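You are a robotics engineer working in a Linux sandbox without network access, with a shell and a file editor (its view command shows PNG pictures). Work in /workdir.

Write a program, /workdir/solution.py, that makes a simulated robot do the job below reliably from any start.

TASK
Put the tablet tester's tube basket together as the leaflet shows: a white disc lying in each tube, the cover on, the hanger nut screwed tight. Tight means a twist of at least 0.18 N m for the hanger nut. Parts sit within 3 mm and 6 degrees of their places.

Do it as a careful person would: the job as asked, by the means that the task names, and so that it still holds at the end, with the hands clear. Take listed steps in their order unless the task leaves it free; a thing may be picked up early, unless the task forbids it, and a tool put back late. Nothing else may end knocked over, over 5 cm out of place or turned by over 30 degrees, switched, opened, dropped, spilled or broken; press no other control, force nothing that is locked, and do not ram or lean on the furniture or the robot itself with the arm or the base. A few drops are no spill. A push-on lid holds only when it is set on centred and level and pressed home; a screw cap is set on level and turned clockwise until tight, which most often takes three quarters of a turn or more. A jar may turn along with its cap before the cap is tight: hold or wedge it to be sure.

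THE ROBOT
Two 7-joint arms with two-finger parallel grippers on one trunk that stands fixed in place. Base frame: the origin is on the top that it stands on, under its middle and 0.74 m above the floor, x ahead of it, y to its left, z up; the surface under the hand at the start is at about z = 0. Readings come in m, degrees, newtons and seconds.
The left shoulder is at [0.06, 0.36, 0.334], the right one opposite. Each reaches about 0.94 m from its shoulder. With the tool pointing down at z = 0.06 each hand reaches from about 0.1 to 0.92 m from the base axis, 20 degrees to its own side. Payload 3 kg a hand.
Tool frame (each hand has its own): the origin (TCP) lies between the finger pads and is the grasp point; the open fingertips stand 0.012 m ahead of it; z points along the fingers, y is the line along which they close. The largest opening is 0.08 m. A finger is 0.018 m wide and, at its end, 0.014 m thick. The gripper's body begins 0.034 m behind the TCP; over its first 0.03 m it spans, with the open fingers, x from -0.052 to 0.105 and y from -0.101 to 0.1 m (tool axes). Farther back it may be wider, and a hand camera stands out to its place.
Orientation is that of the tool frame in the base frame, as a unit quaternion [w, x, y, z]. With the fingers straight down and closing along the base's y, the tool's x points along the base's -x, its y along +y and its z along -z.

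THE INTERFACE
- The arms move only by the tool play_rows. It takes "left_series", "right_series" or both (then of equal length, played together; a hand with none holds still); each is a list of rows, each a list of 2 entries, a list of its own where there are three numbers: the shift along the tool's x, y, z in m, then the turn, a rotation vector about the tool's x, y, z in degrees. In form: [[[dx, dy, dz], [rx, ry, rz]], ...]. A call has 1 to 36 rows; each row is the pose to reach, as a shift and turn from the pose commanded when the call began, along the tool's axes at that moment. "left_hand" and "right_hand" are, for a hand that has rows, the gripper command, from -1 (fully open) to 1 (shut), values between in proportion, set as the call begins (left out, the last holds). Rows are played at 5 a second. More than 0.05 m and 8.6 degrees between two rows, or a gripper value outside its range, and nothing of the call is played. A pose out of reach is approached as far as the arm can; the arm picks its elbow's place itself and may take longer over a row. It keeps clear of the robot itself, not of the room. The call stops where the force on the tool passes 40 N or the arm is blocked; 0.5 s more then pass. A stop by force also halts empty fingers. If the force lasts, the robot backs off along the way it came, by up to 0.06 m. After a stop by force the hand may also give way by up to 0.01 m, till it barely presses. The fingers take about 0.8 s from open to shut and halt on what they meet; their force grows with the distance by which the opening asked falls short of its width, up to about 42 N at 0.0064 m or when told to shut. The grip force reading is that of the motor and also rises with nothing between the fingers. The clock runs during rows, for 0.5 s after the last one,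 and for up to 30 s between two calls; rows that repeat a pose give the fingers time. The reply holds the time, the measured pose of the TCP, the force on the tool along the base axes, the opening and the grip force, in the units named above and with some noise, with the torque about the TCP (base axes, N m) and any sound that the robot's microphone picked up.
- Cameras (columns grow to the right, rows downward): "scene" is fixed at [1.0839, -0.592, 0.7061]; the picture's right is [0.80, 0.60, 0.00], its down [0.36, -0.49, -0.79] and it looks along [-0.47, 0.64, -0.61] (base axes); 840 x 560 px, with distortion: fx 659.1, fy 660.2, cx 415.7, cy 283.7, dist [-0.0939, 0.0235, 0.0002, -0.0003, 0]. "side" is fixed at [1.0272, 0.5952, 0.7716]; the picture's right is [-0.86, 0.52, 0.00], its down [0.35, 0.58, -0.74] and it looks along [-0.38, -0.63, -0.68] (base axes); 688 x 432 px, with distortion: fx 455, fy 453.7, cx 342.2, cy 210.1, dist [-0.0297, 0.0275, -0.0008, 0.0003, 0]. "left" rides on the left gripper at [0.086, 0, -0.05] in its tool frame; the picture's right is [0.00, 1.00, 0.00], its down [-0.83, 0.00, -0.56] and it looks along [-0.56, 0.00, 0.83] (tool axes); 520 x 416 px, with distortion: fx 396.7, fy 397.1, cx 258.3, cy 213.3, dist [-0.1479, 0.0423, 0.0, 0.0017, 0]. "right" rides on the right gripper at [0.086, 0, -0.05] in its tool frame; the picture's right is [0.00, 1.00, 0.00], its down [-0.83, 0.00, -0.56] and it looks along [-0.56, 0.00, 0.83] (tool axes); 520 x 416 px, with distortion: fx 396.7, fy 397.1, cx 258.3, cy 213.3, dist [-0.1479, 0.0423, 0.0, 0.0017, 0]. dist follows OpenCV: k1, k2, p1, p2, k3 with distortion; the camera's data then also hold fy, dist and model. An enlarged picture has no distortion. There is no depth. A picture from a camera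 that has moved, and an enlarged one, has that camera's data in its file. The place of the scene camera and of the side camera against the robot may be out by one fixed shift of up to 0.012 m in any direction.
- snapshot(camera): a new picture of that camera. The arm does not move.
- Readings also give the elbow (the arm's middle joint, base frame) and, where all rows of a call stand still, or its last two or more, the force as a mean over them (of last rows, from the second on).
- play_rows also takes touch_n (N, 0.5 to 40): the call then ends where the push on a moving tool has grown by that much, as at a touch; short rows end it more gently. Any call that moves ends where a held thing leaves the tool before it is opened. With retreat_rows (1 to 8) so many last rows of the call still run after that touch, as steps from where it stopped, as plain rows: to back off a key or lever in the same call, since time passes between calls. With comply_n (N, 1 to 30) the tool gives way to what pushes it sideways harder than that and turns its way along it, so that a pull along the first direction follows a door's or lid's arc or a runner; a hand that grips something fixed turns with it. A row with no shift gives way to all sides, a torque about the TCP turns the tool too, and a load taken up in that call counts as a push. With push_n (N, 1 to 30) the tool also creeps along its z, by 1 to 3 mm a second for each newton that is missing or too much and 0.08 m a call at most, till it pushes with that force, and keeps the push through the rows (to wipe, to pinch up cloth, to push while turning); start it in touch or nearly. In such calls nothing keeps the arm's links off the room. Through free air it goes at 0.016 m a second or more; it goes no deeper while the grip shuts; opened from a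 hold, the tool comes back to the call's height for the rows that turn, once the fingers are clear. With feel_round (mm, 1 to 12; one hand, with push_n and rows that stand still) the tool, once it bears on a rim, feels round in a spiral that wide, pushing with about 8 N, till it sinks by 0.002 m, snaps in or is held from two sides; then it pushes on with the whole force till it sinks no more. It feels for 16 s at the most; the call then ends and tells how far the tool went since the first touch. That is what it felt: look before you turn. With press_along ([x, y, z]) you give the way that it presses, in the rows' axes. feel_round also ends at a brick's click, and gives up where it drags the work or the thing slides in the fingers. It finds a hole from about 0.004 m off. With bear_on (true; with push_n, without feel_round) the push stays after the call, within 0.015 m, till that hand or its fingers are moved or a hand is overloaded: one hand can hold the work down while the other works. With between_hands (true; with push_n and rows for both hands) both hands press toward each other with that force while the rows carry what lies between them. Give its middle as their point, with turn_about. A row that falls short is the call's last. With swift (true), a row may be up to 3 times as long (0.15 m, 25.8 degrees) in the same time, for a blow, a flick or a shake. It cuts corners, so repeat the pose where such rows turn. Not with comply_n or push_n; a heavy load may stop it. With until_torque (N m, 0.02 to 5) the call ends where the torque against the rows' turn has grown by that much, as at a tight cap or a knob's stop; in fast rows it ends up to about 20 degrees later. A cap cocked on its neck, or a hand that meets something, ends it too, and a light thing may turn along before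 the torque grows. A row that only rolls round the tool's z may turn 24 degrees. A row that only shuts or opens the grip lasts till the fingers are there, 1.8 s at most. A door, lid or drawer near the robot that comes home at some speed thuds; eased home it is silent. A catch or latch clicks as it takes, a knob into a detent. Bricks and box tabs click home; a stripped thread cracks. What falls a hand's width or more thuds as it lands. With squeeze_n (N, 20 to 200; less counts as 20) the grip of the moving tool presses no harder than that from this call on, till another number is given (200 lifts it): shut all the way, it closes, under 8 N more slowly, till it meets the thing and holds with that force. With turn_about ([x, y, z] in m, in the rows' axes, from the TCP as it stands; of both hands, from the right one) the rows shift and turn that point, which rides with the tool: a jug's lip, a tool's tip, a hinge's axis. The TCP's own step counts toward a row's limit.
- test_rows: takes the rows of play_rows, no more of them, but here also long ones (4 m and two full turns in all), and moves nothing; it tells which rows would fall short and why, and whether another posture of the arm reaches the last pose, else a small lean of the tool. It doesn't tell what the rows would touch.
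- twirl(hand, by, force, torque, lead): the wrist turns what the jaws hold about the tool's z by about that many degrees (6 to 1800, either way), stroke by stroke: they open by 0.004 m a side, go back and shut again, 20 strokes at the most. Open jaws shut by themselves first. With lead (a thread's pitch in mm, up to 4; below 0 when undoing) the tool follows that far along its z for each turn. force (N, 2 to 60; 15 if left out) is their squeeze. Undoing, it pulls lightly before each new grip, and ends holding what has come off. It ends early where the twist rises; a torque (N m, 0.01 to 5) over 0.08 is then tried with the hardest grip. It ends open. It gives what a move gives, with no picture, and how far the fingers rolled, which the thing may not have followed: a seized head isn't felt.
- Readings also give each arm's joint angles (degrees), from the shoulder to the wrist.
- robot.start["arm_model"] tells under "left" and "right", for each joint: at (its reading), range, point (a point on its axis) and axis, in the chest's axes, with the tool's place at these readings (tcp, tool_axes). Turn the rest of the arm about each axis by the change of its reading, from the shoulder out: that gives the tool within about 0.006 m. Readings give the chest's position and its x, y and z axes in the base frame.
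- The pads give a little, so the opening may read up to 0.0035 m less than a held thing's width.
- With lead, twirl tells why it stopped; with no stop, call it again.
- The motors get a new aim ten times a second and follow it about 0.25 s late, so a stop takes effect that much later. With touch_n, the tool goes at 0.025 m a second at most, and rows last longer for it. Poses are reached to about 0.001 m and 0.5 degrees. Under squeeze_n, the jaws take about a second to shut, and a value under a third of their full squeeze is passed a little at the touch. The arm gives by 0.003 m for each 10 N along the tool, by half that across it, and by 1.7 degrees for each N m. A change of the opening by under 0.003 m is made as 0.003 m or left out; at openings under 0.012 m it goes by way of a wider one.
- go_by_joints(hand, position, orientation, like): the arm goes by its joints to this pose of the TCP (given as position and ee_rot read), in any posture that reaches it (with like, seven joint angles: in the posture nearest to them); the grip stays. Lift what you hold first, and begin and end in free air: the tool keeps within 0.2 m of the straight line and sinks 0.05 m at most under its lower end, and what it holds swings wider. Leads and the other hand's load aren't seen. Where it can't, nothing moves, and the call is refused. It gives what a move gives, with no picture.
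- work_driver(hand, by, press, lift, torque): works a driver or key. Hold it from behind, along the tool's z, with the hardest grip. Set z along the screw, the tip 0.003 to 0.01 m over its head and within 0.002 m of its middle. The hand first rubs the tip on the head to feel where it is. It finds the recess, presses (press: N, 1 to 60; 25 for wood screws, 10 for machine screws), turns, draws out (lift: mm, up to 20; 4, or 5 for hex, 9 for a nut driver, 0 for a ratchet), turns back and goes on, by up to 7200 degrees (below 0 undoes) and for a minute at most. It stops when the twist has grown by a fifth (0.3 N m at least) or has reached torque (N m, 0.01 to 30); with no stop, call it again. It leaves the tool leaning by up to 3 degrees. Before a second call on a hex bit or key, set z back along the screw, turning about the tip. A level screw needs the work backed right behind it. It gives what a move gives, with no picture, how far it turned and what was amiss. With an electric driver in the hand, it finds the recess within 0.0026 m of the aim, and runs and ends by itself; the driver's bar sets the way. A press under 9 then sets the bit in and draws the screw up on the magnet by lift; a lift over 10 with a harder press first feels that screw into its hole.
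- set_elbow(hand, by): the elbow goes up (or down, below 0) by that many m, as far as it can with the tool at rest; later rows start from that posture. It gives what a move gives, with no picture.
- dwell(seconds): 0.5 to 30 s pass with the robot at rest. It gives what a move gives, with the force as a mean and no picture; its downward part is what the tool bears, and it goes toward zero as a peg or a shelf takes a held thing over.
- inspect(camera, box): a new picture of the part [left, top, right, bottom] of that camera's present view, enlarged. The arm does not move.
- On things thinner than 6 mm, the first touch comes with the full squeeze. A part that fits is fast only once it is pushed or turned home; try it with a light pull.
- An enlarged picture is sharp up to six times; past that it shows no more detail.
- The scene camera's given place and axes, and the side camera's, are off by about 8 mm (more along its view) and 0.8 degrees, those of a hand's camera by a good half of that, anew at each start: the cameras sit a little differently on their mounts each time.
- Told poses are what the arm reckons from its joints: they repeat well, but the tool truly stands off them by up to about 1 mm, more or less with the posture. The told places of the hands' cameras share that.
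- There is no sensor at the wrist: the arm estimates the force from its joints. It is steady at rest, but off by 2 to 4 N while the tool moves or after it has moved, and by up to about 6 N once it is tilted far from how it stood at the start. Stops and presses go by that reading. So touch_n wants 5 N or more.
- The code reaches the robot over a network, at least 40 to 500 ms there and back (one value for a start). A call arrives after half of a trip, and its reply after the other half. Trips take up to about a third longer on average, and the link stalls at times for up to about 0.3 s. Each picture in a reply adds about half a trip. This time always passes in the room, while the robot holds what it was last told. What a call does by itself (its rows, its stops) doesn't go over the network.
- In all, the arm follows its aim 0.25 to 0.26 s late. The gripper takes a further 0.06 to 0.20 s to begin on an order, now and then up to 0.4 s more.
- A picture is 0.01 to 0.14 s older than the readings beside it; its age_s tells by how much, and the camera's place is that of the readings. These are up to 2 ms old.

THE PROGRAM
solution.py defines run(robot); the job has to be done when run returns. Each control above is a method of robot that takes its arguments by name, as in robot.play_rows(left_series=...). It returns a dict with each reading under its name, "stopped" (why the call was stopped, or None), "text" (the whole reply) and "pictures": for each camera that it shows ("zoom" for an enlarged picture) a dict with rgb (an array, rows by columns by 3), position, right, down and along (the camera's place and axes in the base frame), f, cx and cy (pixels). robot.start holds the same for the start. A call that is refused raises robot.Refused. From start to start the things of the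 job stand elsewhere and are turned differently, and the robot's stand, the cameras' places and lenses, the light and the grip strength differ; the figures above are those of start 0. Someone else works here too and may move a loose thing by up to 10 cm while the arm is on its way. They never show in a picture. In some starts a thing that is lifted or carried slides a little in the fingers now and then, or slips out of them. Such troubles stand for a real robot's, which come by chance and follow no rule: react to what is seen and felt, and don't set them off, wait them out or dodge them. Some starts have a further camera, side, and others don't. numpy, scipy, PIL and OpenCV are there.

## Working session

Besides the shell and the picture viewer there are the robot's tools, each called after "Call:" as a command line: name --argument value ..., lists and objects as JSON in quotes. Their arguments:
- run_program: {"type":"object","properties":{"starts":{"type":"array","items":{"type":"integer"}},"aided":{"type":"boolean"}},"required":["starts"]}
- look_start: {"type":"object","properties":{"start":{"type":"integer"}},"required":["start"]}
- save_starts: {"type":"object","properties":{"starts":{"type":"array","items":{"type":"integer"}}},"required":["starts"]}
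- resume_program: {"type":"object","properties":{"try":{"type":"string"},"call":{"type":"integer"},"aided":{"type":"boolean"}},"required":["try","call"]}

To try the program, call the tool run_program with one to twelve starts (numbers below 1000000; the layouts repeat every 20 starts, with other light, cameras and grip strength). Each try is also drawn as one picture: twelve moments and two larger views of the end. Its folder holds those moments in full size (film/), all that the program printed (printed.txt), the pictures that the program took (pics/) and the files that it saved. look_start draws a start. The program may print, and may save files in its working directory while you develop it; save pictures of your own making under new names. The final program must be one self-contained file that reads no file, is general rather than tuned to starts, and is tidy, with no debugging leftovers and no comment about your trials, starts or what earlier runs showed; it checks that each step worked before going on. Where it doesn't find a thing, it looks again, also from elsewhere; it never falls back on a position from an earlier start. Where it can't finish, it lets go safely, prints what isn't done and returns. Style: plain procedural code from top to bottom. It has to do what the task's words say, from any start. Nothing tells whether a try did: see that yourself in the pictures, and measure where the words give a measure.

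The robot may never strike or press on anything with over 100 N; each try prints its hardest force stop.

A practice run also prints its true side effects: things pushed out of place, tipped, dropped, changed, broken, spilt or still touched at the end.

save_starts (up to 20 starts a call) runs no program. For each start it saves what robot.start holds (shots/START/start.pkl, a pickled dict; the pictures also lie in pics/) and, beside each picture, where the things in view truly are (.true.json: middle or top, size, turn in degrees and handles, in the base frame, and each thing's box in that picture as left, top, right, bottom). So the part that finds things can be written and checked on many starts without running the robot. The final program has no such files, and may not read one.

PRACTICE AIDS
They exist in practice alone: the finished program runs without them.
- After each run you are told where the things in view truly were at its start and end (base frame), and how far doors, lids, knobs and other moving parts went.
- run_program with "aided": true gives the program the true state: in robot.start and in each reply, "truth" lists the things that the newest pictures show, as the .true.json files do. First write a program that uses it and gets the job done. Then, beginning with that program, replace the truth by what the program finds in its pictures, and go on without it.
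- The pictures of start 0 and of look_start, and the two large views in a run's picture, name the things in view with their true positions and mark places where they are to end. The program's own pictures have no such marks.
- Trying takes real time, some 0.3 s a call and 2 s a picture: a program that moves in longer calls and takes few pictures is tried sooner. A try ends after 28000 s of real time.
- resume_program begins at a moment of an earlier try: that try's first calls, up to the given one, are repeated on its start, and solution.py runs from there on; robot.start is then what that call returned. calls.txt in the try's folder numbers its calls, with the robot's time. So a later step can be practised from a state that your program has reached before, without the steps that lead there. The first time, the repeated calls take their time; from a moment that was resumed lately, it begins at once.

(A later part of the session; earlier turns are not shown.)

```bash
cd /workdir && cat src/50_look.py src/60_handle.py
```

```text
# ---------------------------------------------------------------- looking

# Where a hand's camera goes to survey its side of the table: ahead, outwards, and the tool's pitch.
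SURVEY = ((0.43, 0.07, 34), (0.43, 0.23, 34), (0.43, 0.39, 34), (0.63, 0.39, 20), (0.62, 0.23, 20), (0.60, 0.07, 18))


def snapshot(hand):
    return keep(make_view(hand, S["robot"].snapshot(camera=hand)["pictures"][hand]))


def look_at(hand, points, margin=8 * MM):
    """An enlarged picture that takes in these points."""
    whole = dict(S["whole view"][hand], told=S["tool"][hand] @ S["mount"][hand])
    size = np.array(whole["rgb"].shape[1::-1], float)
    pixels, depth = project(whole, np.reshape(points, (-1, 3)))
    pad = (margin * whole["focal"][0] / depth)[:, None]
    low, high = np.clip((pixels - pad).min(axis=0), 0, size), np.clip((pixels + pad).max(axis=0), 0, size)
    half = size / 2 * np.clip(((high - low) / size).max(), 0.17, 1.0)
    middle = np.clip((low + high) / 2, half, size - half)
    reply = S["robot"].inspect(camera=hand, box=[int(edge) for edge in np.r_[middle - half, middle + half]])
    return keep(make_view(hand, reply["pictures"]["zoom"]))


def viewpoint(hand, place, yaw, pitch, distance, ahead=0.0):
    """The tool pose that has the place at a distance from the camera, so many degrees above the picture's middle."""
    camera = frame([0, 0, 0], posture(yaw, pitch)) @ S["mount"][hand]
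    sight = turn(camera[:3, 0], ahead) @ camera[:3, 2]
    return frame(place - distance * sight - camera[:3, 3], posture(yaw, pitch))


def clear_view(hand, tool, place, but=None):
    """Whether the hand can be at this pose and see the place from there."""
    eye = (tool @ S["mount"][hand])[:3, 3]
    sight = np.linspace(place + 0.025 * unit(eye - place), eye, 24)
    return (min(hand_room(tool, opening_of(hand), obstacles())) > 0.02 and arm_fits(hand, tool)
            and room_at(sight, obstacles(but, basket=but is not None), floor=False).min() > 8 * MM)


def views_round(hand, place, points, count, but=None, distance=0.24):
    """Enlarged pictures of the points from as many sides, well apart."""
    views, sights = [], []
    for _ in range(count):
        options = []
        for yaw in range(-180, 180, 20):
            for pitch in (0.0, 15.0, 30.0):
                tool = lifted(hand, viewpoint(hand, place, yaw, pitch, distance, 4.0), TRAVEL)
                sight = (tool @ S["mount"][hand])[:3, 3] - place
                apart = min([angle_between(sight, other) for other in sights] + [38.0])
                effort = abs(angles_of(hand, tool)[0] - angles_of(hand, S["tool"][hand])[0])
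                options.append((effort / 12 + pitch / 5 - apart, tool, sight))
        options.sort(key=lambda option: option[0])
        tool, sight = next(((tool, sight) for _, tool, sight in options if clear_view(hand, tool, place, but)), (None, None))
        if tool is None:
            raise Trouble(f"the {hand} hand finds nowhere to look from")
        travel(hand, tool)
        views.append(look_at(hand, points))
        sights.append(sight)
    return views


def survey_views(shift):
    """Pictures of the whole table from above, by each hand on its own side."""
    views = []
    for hand in sorted(HANDS, key=lambda hand: S["tool"][hand][1, 3] * SIDE[hand]):
        for x, y, pitch in SURVEY:
            eye = np.array([x + shift[0], (y + shift[1]) * SIDE[hand], 0.42])
            tool = frame(eye - posture(0.0, pitch) @ S["mount"][hand][:3, 3], posture(0.0, pitch))
            travel(hand, tool, **({} if S["held"][hand] else {hand + "_hand": -1.0}))
            views.append(snapshot(hand))
    return views


def calibrate(hand):
    """Learn from views of the base how the hand's camera sits on its mount, and by how much the arm tells its height
    too low. Gives whether the base was there."""
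    points = carry(S["basket"], np.r_[56 * MM * heading(45.0 * np.arange(8)), [0.115 * UP]])
    middle = carry(S["basket"], 0.03 * UP)
    views = views_round(hand, middle, points, 4, distance=0.27)
    for yaw, pitch in ((0.0, 30.0), (0.0, 15.0)):
        tool = viewpoint(hand, middle, yaw, pitch, 0.38, -6.0)
        if clear_view(hand, tool, middle):
            travel(hand, tool)
            views.append(look_at(hand, points))
            break
    results, before = [], S["mount error"][hand]
    for spin in (0.0, 60.0):
        pose = spun(resting("base", S["basket"][:3, 3]), bearing(S["basket"][:3, 0]) + spin)
        S["mount error"][hand] = before
        pose, support = fit_mount(MODELS["base"], pose, views, 5 * MM, stiffness(0.02, 0.003, 0.15, 3.0))
        results.append((support, pose, S["mount error"][hand]))
    support, pose, error = max(results, key=lambda result: result[0])
    log("calibrate", hand, [r[0] for r in results], pose[:3, 3] * 1e3, bearing(pose[:3, 0]), difference(error, np.eye(4)) * [1e3, 1e3, 1e3, 57.3, 57.3, 57.3])  # dev
    S["mount error"][hand] = error if support > 0.68 else before
    if support > 0.68:
        S["sag"][hand] = float(np.clip(MAT_TOP - pose[2, 3], -2.5 * MM, 2.5 * MM))
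        S["basket"] = shifted(pose, S["sag"][hand] * UP)
        for poses in (S["aim"], S["tool"]):
            poses[hand] = shifted(poses[hand], S["sag"][hand] * UP)
        S["calibrated"].add(hand)
    return support > 0.68


# ---------------------------------------------------------------- taking parts up and standing them upright

# The width that the fingers close on, the height of the top of that stretch, and how far down it they reach.
GRIPS = {kind: np.array(sizes) * MM for kind, sizes in dict(
    spacer=(16.0, 36.0, 12.0), plate=(22.0, 20.0, 8.5), tube=(25.8, 77.5, 7.0), disc=(20.7, 9.5, 5.5),
    cover=(18.0, 14.5, 9.0), nut=(25.8, 14.0, 12.0)).items()}
# The tilt at which a part may be let go and still comes to stand.
RIGHTS_ITSELF = {"tube": 1.0, "spacer": 6.0, "disc": 38.0, "nut": 26.0, "plate": 10.0, "cover": 10.0}
SQUEEZE, HARD_SQUEEZE = 25.0, 40.0


def other_end_up(kind, pose):
    return pose @ frame(MODELS[kind]["height"] * UP, turn([1, 0, 0], 180.0))


def fit_loose(kind, poses, views):
    """The pose of a loose part that fits the views best, and its support in each view alone, averaged."""
    model, prior = MODELS[kind], stiffness(5 * MM, 1.5 * MM, 8.0, 8.0)
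    pose = best_fit(model, poses, views, 3.5 * MM, prior, 0.45 * MM)[0]
    pose = fit(model, pose, views, 1.5 * MM, prior)[0]
    if pose[2, 2] < 0 and kind in ("disc", "spacer", "tube"):
        pose = other_end_up(kind, pose)
    if tilt_of(pose) < 4.0 and abs(pose[2, 3] - ground(pose[:3, 3])) < 2.5 * MM:
        pose = fit(model, level(pose, pose[2, 3]), views, 1.0 * MM, stiffness(3 * MM, 0.6 * MM, 0.1, 3.0))[0]
    return pose, agreement(model, pose, views)


def measure(hand, part):
    """Find a part's pose exactly, from two sides."""
    kind, start, middle = part["kind"], part["pose"], middle_of(part["kind"], part["pose"])
    views = views_round(hand, middle, carry(start, part_points(kind)), 2, but=part)
    spins = (0.0, 60.0) if kind == "plate" else (0.0,)
    poses = [spun(start, spin) for spin in spins]
    pose, support = fit_loose(kind, poses + ([] if kind == "plate" else resting_poses(kind, middle)), views)
    if support < 0.8:
        poses = [nudged(spun(pose, spin), np.r_[rise * MM * UP, np.radians(4.0) * way])
                 for spin in spins for rise in (-2, 0, 2) for way in np.r_[AXIS, heading(60.0 * np.arange(6))]]
        if kind in ("tube", "spacer") and tilt_of(pose) > 50.0:
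            poses += one_end_up(kind, resting(kind, middle, heading(bearing(pose[:3, 2])))) + one_end_up(kind, pose)
        for step in SCATTER:
            poses += [shifted(start, step)] + (resting_poses(kind, middle + step) if kind in ("disc", "nut", "spacer") else [])
        pose, support = max((pose, support), fit_loose(kind, poses, views), key=lambda found: found[1])
    log("measure", hand, kind, support, pose[:3, 3] * 1e3, "tilt", tilt_of(pose), "moved", (middle_of(kind, pose) - middle) * 1e3, against(kind, pose))  # dev
    if support < (0.52 if kind == "tube" else 0.6):
        S["mistaken"].append((kind, middle))
        raise Trouble(f"the {kind} is not where it was seen")
    part["pose"] = pose


def endwise(in_hand):
    """Whether the fingers close on a part's two ends."""
    return abs(in_hand[1, 2]) > 0.7


def width_of(kind, in_hand):
    return MODELS[kind]["height"] if endwise(in_hand) else GRIPS[kind][0]


def backed(tool, distance):
    return tool @ frame([0.0, 0.0, -distance])


def in_sight(hand, tool, part):
    """Whether the camera has a free view of a part from a little above this grip."""
    eye, middle = (backed(tool, 0.025) @ S["mount"][hand])[:3, 3], middle_of(part["kind"], part["pose"])
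    sight = np.linspace(middle + 0.012 * unit(eye - middle), eye, 24)
    return room_at(sight, obstacles(but=part), floor=False).min() > 8 * MM


def grip_room(hand, part, tool):
    """The opening with which the fingers can reach round a part here, and a score for the room left; or None."""
    cylinders = obstacles(but=part)
    if part["kind"] in ("plate", "cover"):
        cylinders.append((part["pose"], *bulk_of(part["kind"])[0]))
    for extra in (14 * MM, 8 * MM):
        opening = width_of(part["kind"], invert(tool) @ part["pose"]) + extra
        pads, rest = np.min([hand_room(backed(tool, back), opening, cylinders) for back in (0.0, 0.012, 0.03)], axis=0)
        if min(pads, rest) > 0:
            hover = backed(tool, 0.03)
            reached = arm_fits(hand, tool) and arm_fits(hand, hover) and arm_fits(hand, lifted(hand, hover, TRAVEL + 0.07))
            score = (min(pads, 3 * MM) * 3 + min(rest, 12 * MM) + extra / 2) / MM + 5.0 * in_sight(hand, tool, part)
            return (opening, score) if reached else None
    return None


def effort_to(hand, tool):
    """A small cost for turning the wrist far, or towards the end of its range."""
    yaw = angles_of(hand, tool)[0]
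    middle = azimuth(hand, tool[:3, 3]) - 45.0 * SIDE[hand]
    return abs(yaw - angles_of(hand, S["tool"][hand])[0]) / 60 + (abs(yaw - middle) / 70) ** 2


def grip_from_above(hand, part):
    """The best grip along the part's axis, which serves to put it in its place: (tool pose, opening) or None."""
    _, top, depth = GRIPS[part["kind"]]
    pose, options = part["pose"], []
    if tilt_of(pose) > 50.0:
        return None
    for yaw in range(-180, 180, 15):
        tool = frame(carry(pose, (top - depth + TIP) * UP), swing(UP, pose[:3, 2]) @ posture(yaw))
        room = grip_room(hand, part, tool)
        if room:
            options.append((effort_to(hand, tool) - room[1], tool, room[0]))
    return min(options, key=lambda option: option[0])[1:] if options else None


def set_down_pose(kind, in_hand, place, yaw, pitch, gap=0.0):
    """The tool pose at which a held part is over the place, with its lowest point so far above the mat."""
    turned = frame([0, 0, 0], posture(yaw, pitch)) @ in_hand
    lowest = carry(turned, part_points(kind))[:, 2].min()
    return frame(np.r_[place[:2] - middle_of(kind, turned)[:2], MAT_TOP + gap - lowest], posture(yaw, pitch))


def upright_pitch(in_hand):
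    """The tool's pitch at which a part held from the side stands upright."""
    return -np.degrees(np.arctan2(-in_hand[0, 2], -in_hand[2, 2]))


def righting(kind, in_hand):
    """The pitch and the gap at which a part held from the side is best let go, and a cost for that; or None."""
    if endwise(in_hand):
        return None
    upright = upright_pitch(in_hand)
    points, gaps = hand_points(GRIPS[kind][0] + 10 * MM)
    options = []
    for tilt in np.arange(0.0, RIGHTS_ITSELF[kind] + 0.1, 2.0):
        pitch = upright - np.sign(upright) * tilt
        heights = carry(set_down_pose(kind, in_hand, np.zeros(3), 0.0, pitch), points)[:, 2]
        gap = max(0.0, (MAT_TOP + gaps + 0.3 * MM - heights).max())
        if abs(pitch) < 66.0 and gap < (3 * MM if kind == "disc" else 0.5 * MM):
            options.append((tilt / RIGHTS_ITSELF[kind] * 10 + 2 * gap / MM + max(0.0, abs(pitch) - 45) / 4, pitch, gap))
    return min(options) if options else None


def stands(part):
    return tilt_of(part["pose"]) <= 20.0


def approaches(part):
    """The ways to put the pads on a part: its pose, the tool's orientation, the height of a spot on the part's axis,
    and where that spot lies across and along the pads (mm)."""
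    kind, pose = part["kind"], part["pose"]
    if stands(part):
        _, top, depth = GRIPS[kind]
        for yaw in range(-180, 180, 15):
            for pitch in (0, -15, 15, -24, 30, 42):
                yield pose, swing(UP, pose[:3, 2]) @ posture(yaw, pitch), top - depth, -5 * np.sign(pitch), TIP / MM
        return
    if kind in ("nut", "spacer", "disc") and abs(tilt_of(pose) - 90.0) < 10.0:
        for yaw in bearing(pose[:3, 2]) + np.array([90.0, -90.0]):
            for pitch in (0, -15, 15, 30):
                yield pose, posture(yaw, pitch), MODELS[kind]["height"] / 2, 0, 7
    heights = {"tube": (0.066, 0.058), "spacer": (0.028,), "disc": (4.75 * MM,), "nut": (7 * MM,)}.get(kind, ())
    for pose in [pose] + ([] if kind == "nut" else [other_end_up(kind, pose)]):
        for yaw in bearing(pose[:3, 2]) + np.array([0.0, 180.0]):
            for pitch in (-24, -16, -8, 0, 10, 20, 30, 38, 45):
                for height in heights:
                    for across, along in ((0, 4), (0, 7), (-4, 5), (4, 5), (-5, 8), (5, 8), (0, 9.5), (0, 11)):
                        yield pose, posture(yaw, pitch), height, across, along


def grips_to_move(hand, part):
    """Grips with which a part can be moved, best first: (tool pose, opening, pose in hand, righting or None)."""
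    options = []
    for pose, rotation, height, across, along in approaches(part):
        tool = frame(carry(pose, height * UP) - rotation @ [across * MM, 0.0, along * MM], rotation)
        in_hand = invert(tool) @ pose
        room = grip_room(hand, part, tool) if in_hand[2, 2] < 0.2 or part["kind"] == "nut" else None
        if room:
            way, lean = righting(part["kind"], in_hand), abs(angles_of(hand, tool)[1])
            cost = (way[0] if way else 100 + lean + 30 * endwise(in_hand)) + stands(part) * lean / 3
            cost += (abs(across) + along - room[1]) / 2
            options.append((cost + effort_to(hand, tool), (tool, room[0], in_hand, way)))
    return [grip for _, grip in sorted(options, key=lambda option: option[0])]


def from_basket(place):
    return np.linalg.norm(place[..., :2] - S["basket"][:2, 3], axis=-1)


def free_places(hand, but):
    """Places on the mat with room all round, the handiest first."""
    pose, half = S["mat"]
    places = carry(pose, [[x, y, 0.0] for x in np.arange(0.04 - half[0], half[0] - 0.035, 0.025)
                          for y in np.arange(0.04 - half[1], half[1] - 0.035, 0.03)])
    low = room_at(places + 5 * MM * UP, obstacles(but), floor=False)
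    high = room_at(places + 0.06 * UP, obstacles(but), floor=False)
    cost = (np.linalg.norm(places[:, :2] - [0.56, 0.22 * SIDE[hand]], axis=1) - 3 * np.minimum(low, 0.05)
            - 2 * np.minimum(high, 0.11))
    return [places[k] for k in np.argsort(cost) if low[k] > 0.028 and from_basket(places[k]) > 0.15]


def plan_set_down(hand, part, in_hand, pitch, gap, then=lambda part: True):
    """A tool pose at which to let go of a part on a free place, or None. The part as it would be there has to
    satisfy the test."""
    kind, cylinders = part["kind"], obstacles(but=part)
    open_hand = hand_points(width_of(kind, in_hand) + 12 * MM)[0][::2]
    for place in free_places(hand, part)[:40]:
        tools = [set_down_pose(kind, in_hand, place, yaw, pitch, gap) for yaw in range(-180, 180, 20)]
        for tool in sorted(tools, key=lambda tool: effort_to(hand, tool)):
            ways = (tool, backed(tool, 0.04), shifted(tool, 0.15 * UP))
            points = np.concatenate([carry(way, open_hand) for way in ways[:2]])
            if (room_at(points, cylinders, floor=False).min() > 12 * MM and all(arm_fits(hand, way) for way in ways)
                    and room_at(carry(tool @ in_hand, part_points(kind)), cylinders, floor=False).min() > 12 * MM
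                    and then(dict(part, pose=tool @ in_hand))):
                return tool
    return None


def grips(hand):
    """Whether the fingers stand as wide as the part that they should hold."""
    held = S["held"][hand]
    return abs(opening_of(hand) - width_of(held["kind"], held["in hand"]) + 1.0 * MM) < 3.0 * MM


def check_grip(hand):
    if not grips(hand):
        raise Trouble(f"the {S['held'][hand]['kind']} is not in the fingers")


def close_on(hand, kind, pose, squeeze=SQUEEZE):
    set_fingers(hand, 0.0, squeeze_n=squeeze)
    in_hand = invert(S["tool"][hand]) @ pose
    middle = carry(in_hand, MODELS[kind]["height"] / 2 * UP) if endwise(in_hand) else middle_of(kind, in_hand)
    in_hand[1, 3] -= middle[1]
    S["held"][hand] = {"kind": kind, "in hand": in_hand, "as gripped": in_hand, "down": -S["tool"][hand][2, :3],
                       "pitch": angles_of(hand, S["tool"][hand])[1]}
    log("gripped", opening_of(hand) * 1e3, S["now"][hand + "_finger_force"], "in hand", in_hand[:3, 3] * 1e3, in_hand[:3, 2])  # dev
    check_grip(hand)


def take(hand, part, tool, opening):
    """Grip a part, after a last look from just above it, and lift it."""
    kind, pose = part["kind"], part["pose"]
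    clear = TIP + 10 * MM - carry(invert(tool) @ pose, part_points(kind))[:, 2].min()
    back = float(np.clip(clear, 0.02, 0.045))
    travel(hand, backed(tool, back), **{hand + "_hand": 1.0 - opening / 0.04})
    view = look_at(hand, carry(pose, part_points(kind)))
    seen, support = fit(MODELS[kind], pose, [view], 2.5 * MM, stiffness(2 * MM, 0.3 * MM, 0.2, 1.0))
    shift = middle_of(kind, seen) - middle_of(kind, pose)
    log("take", hand, kind, support, "shift", shift * 1e3, "angles", angles_of(hand, tool), "open", opening * 1e3)  # dev
    if support < 0.4 or norm(shift) > 4 * MM:
        if in_sight(hand, tool, part):
            raise Trouble(f"the {kind} is no longer where it was")
        seen, shift = pose, np.zeros(3)
    tool = shifted(tool, shift)
    if norm(shift) > 0.7 * MM:
        move(hand, backed(tool, back))
    move(hand, tool, pace=0.4, touch_n=8.0)
    S["parts"] = [other for other in S["parts"] if other is not part]
    close_on(hand, kind, seen)
    move(hand, shifted(S["aim"][hand], 0.03 * UP), pace=0.4)
    check_grip(hand)


def find_holes(view, pose, reach):
    """The pose, shifted within reach in the plane of its top and spun, at which a disc's five dark holes show best."""
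    cell, spins = 0.25 * MM, np.arange(0.0, 90.0, 5.0)
    steps = np.arange(-int(reach / cell) - 40, int(reach / cell) + 41) * cell
    face = np.stack(np.broadcast_arrays(steps[None, :], steps[:, None], MODELS["disc"]["height"]), axis=-1)
    patch = cv2.GaussianBlur(sample(colours_of(view).mean(axis=2), project(view, carry(pose, face))[0]), (0, 0), 1.5)
    round_about = [np.roll(patch, np.round(step[:2]).astype(int), (0, 1)) for step in 8.0 * heading(45.0 * np.arange(8))]
    dark = np.sqrt(np.clip(1.0 - patch / (np.sort(round_about, axis=0)[1] + 0.02), 0.0, 0.25)).astype(np.float32)
    patterns = np.array([HOLES @ turn(UP, spin).T for spin in spins])[..., :2]
    shifts = np.stack(np.meshgrid(steps[40:-40], steps[40:-40]), axis=-1).reshape(-1, 2)
    found = sample(cv2.GaussianBlur(dark, (0, 0), 1.0), (patterns + shifts[:, None, None] - steps[0]) / cell).mean(axis=2)
    k, j = np.unravel_index(found.argmax(), found.shape)
    return pose @ frame(np.r_[shifts[k], 0.0], turn(UP, spins[j]))


def see_disc(view, poses, reach):
    """Find a disc by its face, near one of these poses. Gives its pose and the support for that."""
    for _ in range(4):
        poses = [find_holes(view, pose, reach) for pose in poses]
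        pose, support = best_fit(DISC_FACE, poses, [view], 1.0 * MM, stiffness(5 * MM, 5 * MM, 8.0, 8.0), 0.2 * MM)
        poses, reach = [pose], 1.0 * MM
    return pose, support


def swung(tool, pose, degrees):
    """The pose of a held part after it has swung between the pads."""
    pivot = tool @ frame(8 * MM * UP)
    return pivot @ frame([0, 0, 0], turn([0, 1, 0], degrees)) @ invert(pivot) @ pose


def see_held_disc(view, expected):
    """One picture tells the distance less well than the grip does, so the grip has a say in that where they agree."""
    tool = view["tool"]
    pose, support = see_disc(view, [expected], 1.5 * MM)
    if support < 0.8:
        slid, backing = see_disc(view, [swung(tool, expected, degrees) for degrees in range(-30, 31, 10)], 9 * MM)
        pose, support = (slid, backing) if backing > support + 0.05 else (pose, support)
    sight = unit(middle_of("disc", pose) - camera_of(view)[:3, 3])
    astray = (carry(expected, 7 * MM * UP) - carry(pose, 7 * MM * UP)) @ tool[:3, 0] / (sight @ tool[:3, 0])
    log("astray", astray * 1e3)  # dev
    return shifted(pose, 0.6 * astray * sight * (abs(astray) < 2.0 * MM)), support


def see_held_part(view, held, expected):
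    """Try the pose in which the part was gripped; if that fits badly, those to which it may have sunk or swung."""
    tool, model = view["tool"], MODELS[held["kind"]]
    axes = np.kron(np.eye(2), tool[:3, :3])
    prior = axes @ np.diag(np.r_[1.0 * MM, 0.7 * MM, 1.0 * MM, np.radians([0.7, 1.5, 1.0])] ** -2) @ axes.T
    pose, support = fit(model, expected, [view], 2.0 * MM, prior)
    if support < 0.75 or norm(difference(pose, expected)[:3]) > 2.0 * MM:
        ways = [-UP] + [way for way in [tool[:3, :3] @ held["down"]] if angle_between(way, -UP) > 15.0]
        sinkings = np.r_[-2.5, 0.0, 2.5, 5.0, 8.0, np.arange(11.0, model["height"] / MM / 3, 3.0)] * MM
        poses = [swung(tool, shifted(expected, sinking * way), degrees) for way in ways for sinking in sinkings
                 for degrees in (0, -4, 4, -9, 9, -16, 16)]
        if held["kind"] == "plate":
            poses = [spun(pose, spin) for pose in poses[7:28:7] for spin in range(-9, 10, 3)] + poses
        slid, backing = best_fit(model, poses, [view], 2.0 * MM, prior, 0.35 * MM)
        log("slid?", held["kind"], support, backing, (axes.T @ difference(slid, expected)) * [1e3, 1e3, 1e3, 57.3, 57.3, 57.3])  # dev
        if backing > support + 0.08:
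            pose, support, held["as gripped"] = slid, backing, invert(tool) @ slid
    return pose, support


def see_held(hand, view):
    """Find how the part now sits in the fingers."""
    check_grip(hand)
    held, tool = S["held"][hand], view["tool"]
    kind, expected = held["kind"], tool @ held["as gripped"]
    facing = expected[:3, 2] @ unit(camera_of(view)[:3, 3] - expected[:3, 3])
    if kind == "disc" and abs(facing) > 0.3:
        pose, support = see_held_disc(view, expected if facing > 0 else other_end_up(kind, expected))
        pose = pose if facing > 0 else other_end_up(kind, pose)
    else:
        pose, support = see_held_part(view, held, expected)
    log("held", kind, support, "change", (np.kron(np.eye(2), tool[:3, :3]).T @ difference(pose, expected)) * [1e3, 1e3, 1e3, 57.3, 57.3, 57.3])  # dev
    if support < (0.55 if kind == "disc" and abs(facing) > 0.3 else 0.4):
        raise Trouble(f"the {kind} can't be made out in the fingers")
    held["in hand"] = invert(tool) @ pose


def held_points(hand):
    held = S["held"][hand]
    return carry(S["tool"][hand] @ held["in hand"], part_points(held["kind"]))


def let_go(hand, extra=10 * MM):
    """Open the fingers and draw them back."""
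    set_fingers(hand, opening_of(hand) + extra)
    S["held"][hand] = None
    move(hand, backed(S["aim"][hand], 0.035), pace=0.4)


def set_down(hand, tool, gap):
    """Put the held part on the mat at this tool pose. Gives the pose in which it was let go."""
    held = S["held"][hand]
    place, (yaw, pitch, _) = middle_of(held["kind"], tool @ held["in hand"]), angles_of(hand, tool)
    travel(hand, shifted(tool, 0.02 * UP))
    see_held(hand, look_at(hand, held_points(hand)))
    tool = set_down_pose(held["kind"], held["in hand"], place, yaw, pitch, gap)
    lower(hand, tool, 6.0)
    pose = S["tool"][hand] @ held["in hand"]
    let_go(hand)
    return pose


def stand_aside(hand, part):
    """Stand a part upright on a free place of the mat; or, where the hand can't get at it the right way for that, lay
    it down where it can. Gives whether it was moved."""
    kind, ways = part["kind"], grips_to_move(hand, part)
    for tool, opening, in_hand, way in [grip for grip in ways if grip[3]][:4] + [grip for grip in ways if not grip[3]][:2]:
        if way:
            pitch, gap, then = way[1], way[2], lambda there: True
        else:
            pitch, gap = angles_of(hand, tool)[1], 0.0
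            pitch += np.sign(upright_pitch(in_hand) - pitch) * max(0.0, tilt_of(part["pose"]) - 90.0) * (not endwise(in_hand))
            then = lambda there: any(grip[3] for grip in grips_to_move(hand, there))
        S["parts"] = [other for other in S["parts"] if other is not part]
        down = plan_set_down(hand, part, in_hand, pitch, gap, then)
        S["parts"].append(part)
        if down is not None:
            log("stand aside", hand, kind, len(ways), "way", way, "in hand", in_hand[:3, 3] * 1e3, "down", down[:3, 3] * 1e3, angles_of(hand, down))  # dev
            take(hand, part, tool, opening)
            pose = set_down(hand, down, gap)
            part["pose"] = resting(kind, middle_of(kind, pose)) if way else pose
            S["parts"].append(part)
            return True
    return False


def put_down(hand):
    """Get rid of what a hand holds: stand it on a free place of the mat."""
    held = S["held"][hand]
    part = dict(kind=held["kind"], support=1.0)
    way = righting(held["kind"], held["in hand"])
    pitch, gap = way[1:] if way else (held["pitch"], 0.0)
    tool = plan_set_down(hand, part, held["in hand"], pitch, gap)
    if tool is None:
        raise Trouble(f"there is nowhere to put the {held['kind']} down")
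    S["parts"].append(dict(part, pose=set_down(hand, tool, gap)))


def hands_for(part):
    return HANDS if part["pose"][1, 3] > 0 else HANDS[::-1]


def within_grasp(part):
    """Whether a hand can get at a part as it lies."""
    return any(grip_from_above(hand, part) for hand in hands_for(part)) or any(
        grips_to_move(hand, part) for hand in hands_for(part))


def set_aside(part):
    """Move a part, which has been measured, to a free place; or else a neighbour that keeps the hands from it."""
    if any(stand_aside(hand, part) for hand in hands_for(part)):
        return
    distance = lambda other: norm(middle_of(other["kind"], other["pose"]) - middle_of(part["kind"], part["pose"]))
    neighbours = sorted([other for other in S["parts"] if other is not part and distance(other) < 0.16], key=distance)
    helpful, parts = [], S["parts"]
    for other in neighbours:
        S["parts"] = [one for one in parts if one is not other]
        helpful.append(within_grasp(part))
    S["parts"] = [part]
    hopeless = not within_grasp(part)
    S["parts"] = parts
    for _, other in [] if hopeless else sorted(zip(helpful, neighbours), key=lambda pair: not pair[0]):
        if within_grasp(other):
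            measure(hands_for(other)[0], other)
            if any(stand_aside(hand, other) for hand in hands_for(other)):
                return
    raise Trouble(f"no hand can get at the {part['kind']}")


def fetch(part):
    """Get a part into a hand, gripped along its axis. Gives the hand."""
    for _ in range(6):
        measure(hands_for(part)[0], part)
        for hand in hands_for(part):
            grip = grip_from_above(hand, part)
            if grip:
                take(hand, part, *grip)
                return hand
        set_aside(part)
    raise Trouble(f"the {part['kind']} can't be taken up")


def hemmed_in(part):
    """Whether the basket, once it has its full height, may keep the hands from a part."""
    near = 0.19 if not stands(part) else 0.0 if part["kind"] in ("plate", "tube") else 0.11
    return part["kind"] != "plate" and from_basket(middle_of(part["kind"], part["pose"])) < near


def clear_round_basket():
    """Move away what lies too near the basket, while it is still low."""
    for _ in range(12):
        near = [part for part in S["parts"] if hemmed_in(part) and part["support"] > 0.5]
        part = next((part for part in near if within_grasp(part)), near[0] if near else None)
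        if part is None:
            return
        measure(hands_for(part)[0], part)
        set_aside(part)
```

```bash
cd /workdir && cat src/70_build.py
```

```text
# ---------------------------------------------------------------- putting the basket together

# The heights of a part's foot over the base's at which its aim is checked on the way down.
CHECK_HEIGHTS = {"spacer": (128, 112), "plate": (128, 112), "tube": (128, 90, 60), "disc": (128, 88),
                 "cover": (128, 112), "nut": (128, 112)}
# Less high than this over its seat, a disc is in its tube's mouth and the nut is on the post, not on top of them.
DEEP_ENOUGH = {"disc": 76.0 * MM, "nut": 7.6 * MM}


def basket_points():
    circle = 47 * MM * heading(30.0 * np.arange(12))
    heights = (0.05, 0.085) if has("tube") else (0.005, 0.055) if has("plate") else (0.005, 0.015)
    return carry(S["basket"], np.r_[circle + heights[0] * UP, circle + heights[1] * UP, [0.11 * UP]])


def bulk_as_solids(kind):
    """Solids that take in all that a part may hide."""
    sizes = [] if kind == "tube" else bulk_of(kind)
    return [(0.0, 0.0, foot - MM, top + MM, radius + 1.5 * MM, (), 0.0) for radius, foot, top in sizes]


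def see_basket(views, screens=(), spins=(0.0,)):
    """Find the basket again; it stands loose on the mat."""
    start, model, prior = level(S["basket"], S["basket"][2, 3]), basket_model(), stiffness(3 * MM, 0.5 * MM, 0.1, 2.0)
    pose, support = best_fit(model, [spun(start, spin) for spin in spins], views, 2.5 * MM, prior, 0.35 * MM, screens)
    if support < 0.52:
        poses = [shifted(spun(start, spin), step) for spin in {*spins, -8.0, -4.0, 4.0, 8.0} for step in SCATTER]
        pose = best_fit(model, [pose] + poses, views, 3.5 * MM, prior, screens=screens)[0]
        pose, support = fit(model, pose, views, 1.5 * MM, prior, screens)
    log("basket", support, "change", difference(pose, start) * [1e3, 1e3, 1e3, 57.3, 57.3, 57.3])  # dev
    if support < 0.35:
        raise Trouble("the basket is not where it was")
    S["basket"] = pose


def see_seat(kind, number, view, screens):
    """Where the part has to enter. The plate and the tubes have some play, so their own edges decide."""
    host = {"tube": ("plate", 0), "disc": ("tube", number)}.get(kind)
    if host is None:
        return S["basket"] @ seat_of(kind, number)
    start = S["basket"] @ seat_of(*host)
    model = TUBE_MOUTH if kind == "disc" else MODELS["plate"]
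    pose, support = fit(model, start, [view], 0.9 * MM, stiffness(0.7 * MM, 0.1 * MM, 0.05, 1.0), screens)
    log("seat", support, "change", difference(pose, start) * [1e3, 1e3, 1e3, 57.3, 57.3, 57.3])  # dev
    return (pose if support > 0.3 else start) @ invert(seat_of(*host)) @ seat_of(kind, number)


def basket_cylinders():
    """What the fingers have to keep clear of inside the basket."""
    found = [(S["basket"], 5 * MM, 0.0, 107 * MM)] + [(S["basket"] @ frame(rod), 3 * MM, 0.0, 66 * MM) for rod in RODS]
    return found + [(S["basket"] @ seat_of(kind, number), *size) for kind, number in S["fitted"] for size in bulk_of(kind)]


def tool_over(seat, in_hand, spin, rise):
    """The tool pose that has the held part so far over its seat, with the tool turned by spin against the seat."""
    straight = swing(in_hand[:3, 2], -UP)
    rotation = seat[:3, :3] @ posture(spin) @ straight
    return frame(carry(seat, rise * UP) - rotation @ in_hand[:3, 3], rotation)


def spin_for_plate(in_hand, near):
    """The tool's turn against the seat, nearest to this one, at which the plate's small holes are over the rods."""
    return near - wrap(bearing((tool_over(np.eye(4), in_hand, near, 0.0) @ in_hand)[:3, 0]), 120.0)


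def lowest_rise(hand, seat, spin, cylinders):
    """How far over its seat the part is when the hand can go no lower, or None where it can't get near."""
    held = S["held"][hand]
    opening = GRIPS[held["kind"]][0] + 7 * MM
    least = {"spacer": 20.0, "disc": 70.0}.get(held["kind"], 0.0)
    for rise in (least + np.arange(0.0, 14.0, 0.5)) * MM:
        if min(hand_room(tool_over(seat, held["in hand"], spin, rise), opening, cylinders)) > 0:
            return rise
    return None


def plan_entry(hand, kind, number):
    """The turn of the tool that lets the part be taken lowest."""
    seat, in_hand = S["basket"] @ seat_of(kind, number), S["held"][hand]["in hand"]
    cylinders, options = basket_cylinders() + obstacles(basket=False), []
    spins = [spin_for_plate(in_hand, near) for near in (0, 120, 240)] if kind == "plate" else range(0, 360, 15)
    for spin in spins:
        tools = [tool_over(seat, in_hand, spin, (height - SEAT_HEIGHTS[kind]) * MM) for height in (140.0, 85.0)]
        rise = lowest_rise(hand, seat, spin, cylinders) if all(arm_fits(hand, tool) for tool in tools) else None
        if rise is not None:
            pads = hand_room(tool_over(seat, in_hand, spin, rise), GRIPS[kind][0] + 7 * MM, cylinders)[0]
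            ahead = angles_of(hand, tools[0])[0] / 40 if kind == "nut" else 0.0
            options.append((rise / MM + effort_to(hand, tools[0]) - min(pads, 4 * MM) / MM - ahead, spin))
    if not options:
        raise Trouble(f"the {hand} hand can't get over the basket")
    return min(options)[1]


def askew(held):
    return angle_between(held["in hand"][:3, 2], -UP) > 6.0


def aim(hand, kind, number, spin, heights):
    """Bring the held part down to just over its entry, steering by the camera. Gives its seat and the tool's turn."""
    held, seat = S["held"][hand], None
    for stage, rise in enumerate((np.array(heights) - SEAT_HEIGHTS[kind]) * MM):
        if stage:
            move(hand, tool_over(seat, held["in hand"], spin, rise), pace=0.5, touch_n=8.0)
        for _ in range(3):
            view = whole = look_at(hand, np.r_[basket_points(), held_points(hand)], 3 * MM)
            if kind == "disc" and stage:
                view = look_at(hand, np.r_[held_points(hand), held_points(hand) - 0.015 * UP])
            see_held(hand, view)
            screens = [(bulk_as_solids(kind), view["tool"] @ held["in hand"])]
            see_basket([whole], screens)
            seat = see_seat(kind, number, view, screens)
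            if askew(held):
                return seat, spin
            spin = spin_for_plate(held["in hand"], spin) if kind == "plate" else spin
            tool = tool_over(seat, held["in hand"], spin, rise)
            miss = difference(view["tool"] @ held["in hand"], tool @ held["in hand"])
            log("aim", kind, number, rise * 1e3, "miss", miss * [1e3, 1e3, 1e3, 57.3, 57.3, 57.3], "yaw", angles_of(hand, tool)[0])  # dev
            move(hand, tool, pace=0.5)
            if norm(miss[:2]) < 1.5 * MM and norm(miss[3:]) < np.radians(1.5):
                break
    return seat, spin


def enter(hand, kind, number):
    """Lower the held part into its place, as far as the fingers can follow it. Where it catches, aim again.
    Gives whether it went in."""
    held, spin, heights = S["held"][hand], plan_entry(hand, kind, number), CHECK_HEIGHTS[kind]
    over = lambda seat, height: tool_over(seat, held["in hand"], spin, (height - SEAT_HEIGHTS[kind]) * MM)
    travel(hand, over(S["basket"] @ seat_of(kind, number), heights[0]))
    for _ in range(3):
        seat, spin = aim(hand, kind, number, spin, heights)
        rise = None if askew(held) else lowest_rise(hand, seat, spin, basket_cylinders())
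        if rise is None:
            return False
        short = lower(hand, tool_over(seat, held["in hand"], spin, rise + 0.3 * MM))
        log("enter", kind, number, "rise", rise * 1e3, "short", short * 1e3, S["now"][hand + "_ft_force"])  # dev
        check_grip(hand)
        if kind in ("disc", "nut"):
            see_held(hand, look_at(hand, held_points(hand)))
            pose = S["tool"][hand] @ held["in hand"]
            log("foot", (pose[2, 3] - seat[2, 3]) * 1e3, tilt_of(pose))  # dev
            if pose[2, 3] - seat[2, 3] < DEEP_ENOUGH[kind] and tilt_of(pose) < 4.0:
                return True
        elif short < 1.8 * MM:
            return True
        heights = heights[-1:]
        move(hand, shifted(S["aim"][hand], (over(seat, heights[0]) - S["aim"][hand])[2, 3] * UP), pace=0.4)
    return False


def view_from_above(hand, place, turned):
    """A picture of the basket from straight over a place, with the hand turned by about so much from how it is."""
    yaw = angles_of(hand, S["aim"][hand])[0] + turned
    for more in (0, 30, -30, 60, -60, 90, -90, 135, -135, 180):
        tool = viewpoint(hand, place, yaw + more, 18.0, 0.30, 16.0)
        if arm_fits(hand, tool):
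            travel(hand, tool)
            return look_at(hand, basket_points(), 3 * MM)
    raise Trouble(f"the {hand} hand can't look into the tubes")


def disc_in_basket(hand, number):
    """Where a tube's disc is: flat on its bottom, stuck in its mouth, or (None) neither."""
    for turned in (0.0, 50.0):
        see_basket([view_from_above(hand, (S["basket"] @ seat_of("disc", number))[:3, 3], turned)])
        seat = S["basket"] @ seat_of("disc", number)
        mouth = carry(seat, 78 * MM * UP)
        view = look_at(hand, [seat[:3, 3], mouth], 26 * MM)
        on_top, backing = see_disc(view, [shifted(seat, MODELS["tube"]["height"] * UP)], 18 * MM)
        if backing > 0.6 and on_top[2, 3] > mouth[2] - 12 * MM:
            return on_top
        prior = stiffness(1.0 * MM, 0.3 * MM, 0.5, 5.0)
        support = fit(DISC_FACE, find_holes(view, seat, 2 * MM), [view], 0.6 * MM, prior, finest=0.25 * MM)[1]
        log("disc at bottom", number, support, "on top", backing, on_top[2, 3] * 1e3, against("disc", seat))  # dev
        if support > 0.42:
            return seat
        leanings = [unit(UP + slope * heading(yaw)) for slope in (0.4, 0.8, 1.3) for yaw in range(0, 360, 30)]
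        pose, support = see_disc(view, [resting("disc", mouth, axis, mouth[2]) for axis in leanings], 5 * MM)
        log("disc in mouth", number, support, tilt_of(pose), against("disc", pose))  # dev
        if support > 0.6:
            return pose
    return None


def part_in_basket(hand, kind, number):
    """Where a part is in the basket: in its seat, caught somewhere above it, or (None) not there."""
    if kind == "disc":
        return disc_in_basket(hand, number)
    model = TUBE_MOUTH if kind == "tube" else MODELS[kind]
    prior, finest = stiffness(0.7 * MM, 2 * MM, 0.1 if kind == "tube" else 1.0, 1.5), (0.6 if kind == "nut" else 0.35) * MM
    rises = np.arange(0.0, {"spacer": 62.0, "plate": 26.0, "tube": 18.0}.get(kind, 14.0), 4.0) * MM
    for again in (False, True):
        seat = S["basket"] @ seat_of(kind, number)
        points = np.r_[basket_points(), carry(shifted(seat, rises[-1] * UP), part_points(kind))]
        if again:
            views = views_round(hand, carry(seat, MODELS[kind]["height"] * UP), points, 2)
        elif norm((S["aim"][hand] - seat)[:2, 3]) < 0.03:
            move(hand, lifted(hand, S["aim"][hand], TRAVEL + 0.02 * (kind == "nut")))
            views = [look_at(hand, points, 3 * MM)]
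        else:
            continue
        for view in views:
            see_basket([view], [(bulk_as_solids(kind), seat)])
            seat = S["basket"] @ seat_of(kind, number)
            pose, support = best_fit(model, [shifted(seat, rise * UP) for rise in rises], [view], 2.0 * MM, prior, finest)
            log("check", kind, number, support, difference(pose, seat) * [1e3, 1e3, 1e3, 57.3, 57.3, 57.3], against(kind, seat))  # dev
            if support > 0.52:
                return pose
    return None


def take_back(hand, kind, pose):
    """Grip a part that sticks above its seat, and draw it up."""
    (width, top, depth), options = GRIPS[kind], []
    cylinders, opening = basket_cylinders() + obstacles(basket=False), width + 7 * MM
    leaning = tilt_of(pose) > 8.0
    spot = middle_of(kind, pose) if leaning else carry(pose, (top - depth) * UP)
    for yaw in bearing(pose[:3, 2]) + (np.array([0, 180, 12, -12, 168, 192]) if leaning else np.arange(0, 360, 15)):
        for higher in np.arange(0.0, 4.0, 0.5):
            tool = frame(spot + (TIP + higher * MM) * UP, posture(yaw))
            if min(hand_room(tool, opening, cylinders)) > 0 and arm_fits(hand, tool):
                options.append((higher + effort_to(hand, tool) + leaning * abs(wrap(yaw - bearing(pose[:3, 2]), 180)), tool))
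                break
    if not options:
        raise Trouble(f"the {kind} sticks where the {hand} hand can't get at it")
    tool = min(options, key=lambda option: option[0])[1]
    travel(hand, shifted(tool, 0.02 * UP), **{hand + "_hand": 1.0 - opening / 0.04})
    lower(hand, tool)
    close_on(hand, kind, pose)
    move(hand, lifted(hand, S["aim"][hand], TRAVEL), pace=0.4)
    see_held(hand, look_at(hand, held_points(hand)))


def check_place(hand, kind, number):
    """Look at a part's place in the basket. A part that is home is noted, one that sticks is taken back.
    Gives whether there was one."""
    pose = part_in_basket(hand, kind, number)
    if pose is None:
        return False
    if pose[2, 3] - (S["basket"] @ seat_of(kind, number))[2, 3] < (DEEP_ENOUGH["nut"] if kind == "nut" else 2.5 * MM):
        S["fitted"] = [step for step in STEPS if step in S["fitted"] or step == (kind, number)]
    else:
        take_back(hand, kind, pose)
    return True


# ---------------------------------------------------------------- the nut

TIGHT = 0.18                                             # N m
SEATED = 0.35                                            # N m, at which a stroke that runs the nut down ends
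LAST_GRIPS = ((30.0, 27.0), (40.0, 29.0), (40.0, 30.0))  # the squeeze and the push (N) of the strokes that tighten it


def twist_on(hand):
    return float(S["now"][hand + "_wrist_torque"][2])


def stroke(hand, degrees, push, **limit):
    """Turn the gripped nut clockwise, bearing down on it so that the basket can't turn along. The hand goes on
    pushing afterwards. Gives how far it turned."""
    start = S["aim"][hand]
    axis = frame((start @ S["held"][hand]["in hand"])[:3, 3])
    angles = np.r_[0.0, np.linspace(0.0, degrees, int(np.ceil(degrees / 8.0)) + 1)]
    stopped = play(hand, [axis @ frame([0, 0, 0], turn(UP, -angle)) @ invert(axis) @ start for angle in angles],
                   push_n=push, **limit)
    log("stroke", bool(stopped), angles_of(hand, start)[0] - angles_of(hand, S["tool"][hand])[0], start[:3, 3] * 1e3, S["tool"][hand][:3, 3] * 1e3, S["now"][hand + "_ft_force"], S["now"][hand + "_wrist_torque"][2], opening_of(hand) * 1e3)  # dev
    if not stopped:
        S["aim"][hand] = shifted(S["tool"][hand], -ARM_GIVE * push * UP)
    check_grip(hand)
    return angles_of(hand, start)[0] - angles_of(hand, S["tool"][hand])[0]


def over_nut(nut, yaw, rise=0.0):
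    return frame(nut[:3, 3] + (GRIPS["nut"][1] - GRIPS["nut"][2] + TIP + rise) * UP, posture(yaw))


def stroke_range(hand):
    """The tool's yaws at which it can turn the nut, from the start of a stroke to its end."""
    seat, runs = S["basket"] @ seat_of("nut", 0), [[]]
    for yaw in azimuth(hand, seat[:3, 3]) - 45.0 * SIDE[hand] + np.arange(108.0, -109.0, -12.0):
        tool = over_nut(seat, yaw)
        if hand_room(tool, 0.04, obstacles(basket=False))[1] > 5 * MM and arm_fits(hand, tool):
            runs[-1].append(yaw)
        else:
            runs.append([])
    return max(runs, key=len)


def start_thread(hand):
    """Give the nut, which has just been set on the post, a first turn so that it stays there."""
    S["nut tried"] = True
    yaw = angles_of(hand, S["aim"][hand])[0]
    set_fingers(hand, 0.0, squeeze_n=HARD_SQUEEZE)
    stroke(hand, np.clip(yaw - min(stroke_range(hand), default=yaw), 24.0, 200.0), 12.0, until_torque=SEATED)
    play(hand, [S["tool"][hand]] * 3)


def ring_bearing(view, nut):
    """Which way the nut's ring stands, from the outline of its brass."""
    yaws, angles = np.arange(0.0, 180.0, 1.5), np.radians(np.arange(-50.0, 231.0, 10.0))[None, :, None]
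    points = nut[:3, 3] + 35 * MM * UP + 7.4 * MM * (heading(yaws)[:, None] * np.cos(angles) + UP * np.sin(angles))
    along = UP * np.cos(angles) - heading(yaws)[:, None] * np.sin(angles)
    across, brass = unit(np.cross(along, points - camera_of(view)[:3, 3])), edge_image(view, 1.0, True)[..., 0]
    shows = sum(sign * sample(brass, project(view, points + offset * MM * across)[0]).mean(axis=1)
                for offset, sign in ((-2.7, -1), (-1.3, 1), (1.3, 1), (2.7, -1)))
    return yaws[ndimage.gaussian_filter1d(shows, 2.0, mode="wrap").argmax()]


def see_nut(hand, yaw, expected):
    """Raise the open hand, turn it to this yaw and look at the nut on its post. Gives the nut's pose, its height
    over its seat and its ring's turn against the base."""
    above = shifted(S["aim"][hand], (over_nut(expected, yaw, 0.04) - S["aim"][hand])[2, 3] * UP)
    play(hand, path_between(hand, S["aim"][hand], above, 0.6) + [above])
    move(hand, over_nut(expected, yaw, 0.04), pace=1.3)
    view = look_at(hand, np.r_[basket_points(), carry(expected, part_points("nut"))], 3 * MM)
    see_basket([view], [(bulk_as_solids("nut"), expected)], np.arange(4.0, -45.0, -4.0))
    seat = S["basket"] @ seat_of("nut", 0)
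    poses = [frame(np.r_[seat[:2, 3], expected[2, 3] + rise * MM]) for rise in (0, -3, 3)]
    pose, support = best_fit(MODELS["nut"], poses, [view], 2.0 * MM, stiffness(0.5 * MM, 2 * MM, 0.2, 1.0), 0.6 * MM)
    ring = ring_bearing(view, pose) - bearing(seat[:3, 0])
    log("nut on post", support, pose[:3, 3] * 1e3, "rise", (pose[2, 3] - seat[2, 3]) * 1e3, "ring", ring % 180, "base", bearing(seat[:3, 0]), against("nut", pose), [t["yaw"] for t in S.get("dev truth") or [] if t["name"][-3:] in ("ase", "nut")])  # dev
    if support < 0.45:
        raise Trouble("the nut is not on its post")
    return pose, pose[2, 3] - seat[2, 3], ring


def turn_nut(hand, nut, yaw, degrees, squeeze, push, **limit):
    """One stroke: down till the palm rests on the ring, so that the push can't slide the fingers; grip, turn, let go.
    Gives how far the hand turned and the twist at the end. The twist's zero changes whenever the arm moves, so it is
    read in the same pose, once the fingers have opened."""
    move(hand, over_nut(nut, yaw, 4 * MM), pace=0.6)
    lower(hand, over_nut(nut, yaw, -6 * MM), 6.0)
    try:
        close_on(hand, "nut", nut, squeeze)
        turned, twist = stroke(hand, degrees, push, **limit), twist_on(hand)
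        nut[:2, 3] = S["basket"][:2, 3] = S["tool"][hand][:2, 3]
    finally:
        S["held"][hand], pushing = None, S["aim"][hand]
        set_fingers(hand, GRIPS["nut"][0] + 14 * MM)
        S["aim"][hand] = pushing
    return turned, twist - twist_on(hand)


def screw_tight():
    """Screw the nut down, stroke by stroke, till it is on its seat and no longer follows the hand. Gives the twist that
    it then stands; a harder grip is tried while that is too little."""
    hand = max(hands_for(dict(pose=S["basket"])), key=lambda hand: len(stroke_range(hand)))
    yaws = stroke_range(hand)
    if len(yaws) < 7:
        raise Trouble("no hand has room to turn the nut")
    nut, whole = shifted(S["basket"] @ seat_of("nut", 0), 3 * MM * UP), yaws[0] - yaws[-1]
    travel(hand, over_nut(nut, yaws[0], 0.04), **{hand + "_hand": 1.0 - (GRIPS["nut"][0] + 14 * MM) / 0.04})
    nut, gap, ring = see_nut(hand, yaws[0], nut)
    last, twists = False, []
    for _ in range(int(3600 / whole) + 10):
        if last:
            turned, twist = turn_nut(hand, nut, yaws[0], 72.0, *LAST_GRIPS[len(twists)])
        else:
            turned, twist = turn_nut(hand, nut, yaws[0], whole, HARD_SQUEEZE, 20.0, until_torque=SEATED)
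        before = ring
        nut, gap, ring = see_nut(hand, yaws[0], nut)
        lags = abs(wrap(turned - (before - ring), 180.0)) > 27.0
        log("lag", wrap(turned - (before - ring), 180.0), last, "twist", twist)  # dev
        if last and lags:
            if gap > 1.5 * MM:
                raise Trouble("the nut jams above its seat")
            twists.append(twist)
            if twist > TIGHT + 0.03 or len(twists) == len(LAST_GRIPS):
                return max(twists)
        last = lags or (twist > TIGHT / 2 if last else turned < whole - 5.0 and gap < 1.5 * MM)
    raise Trouble("the nut does not get tight")
```

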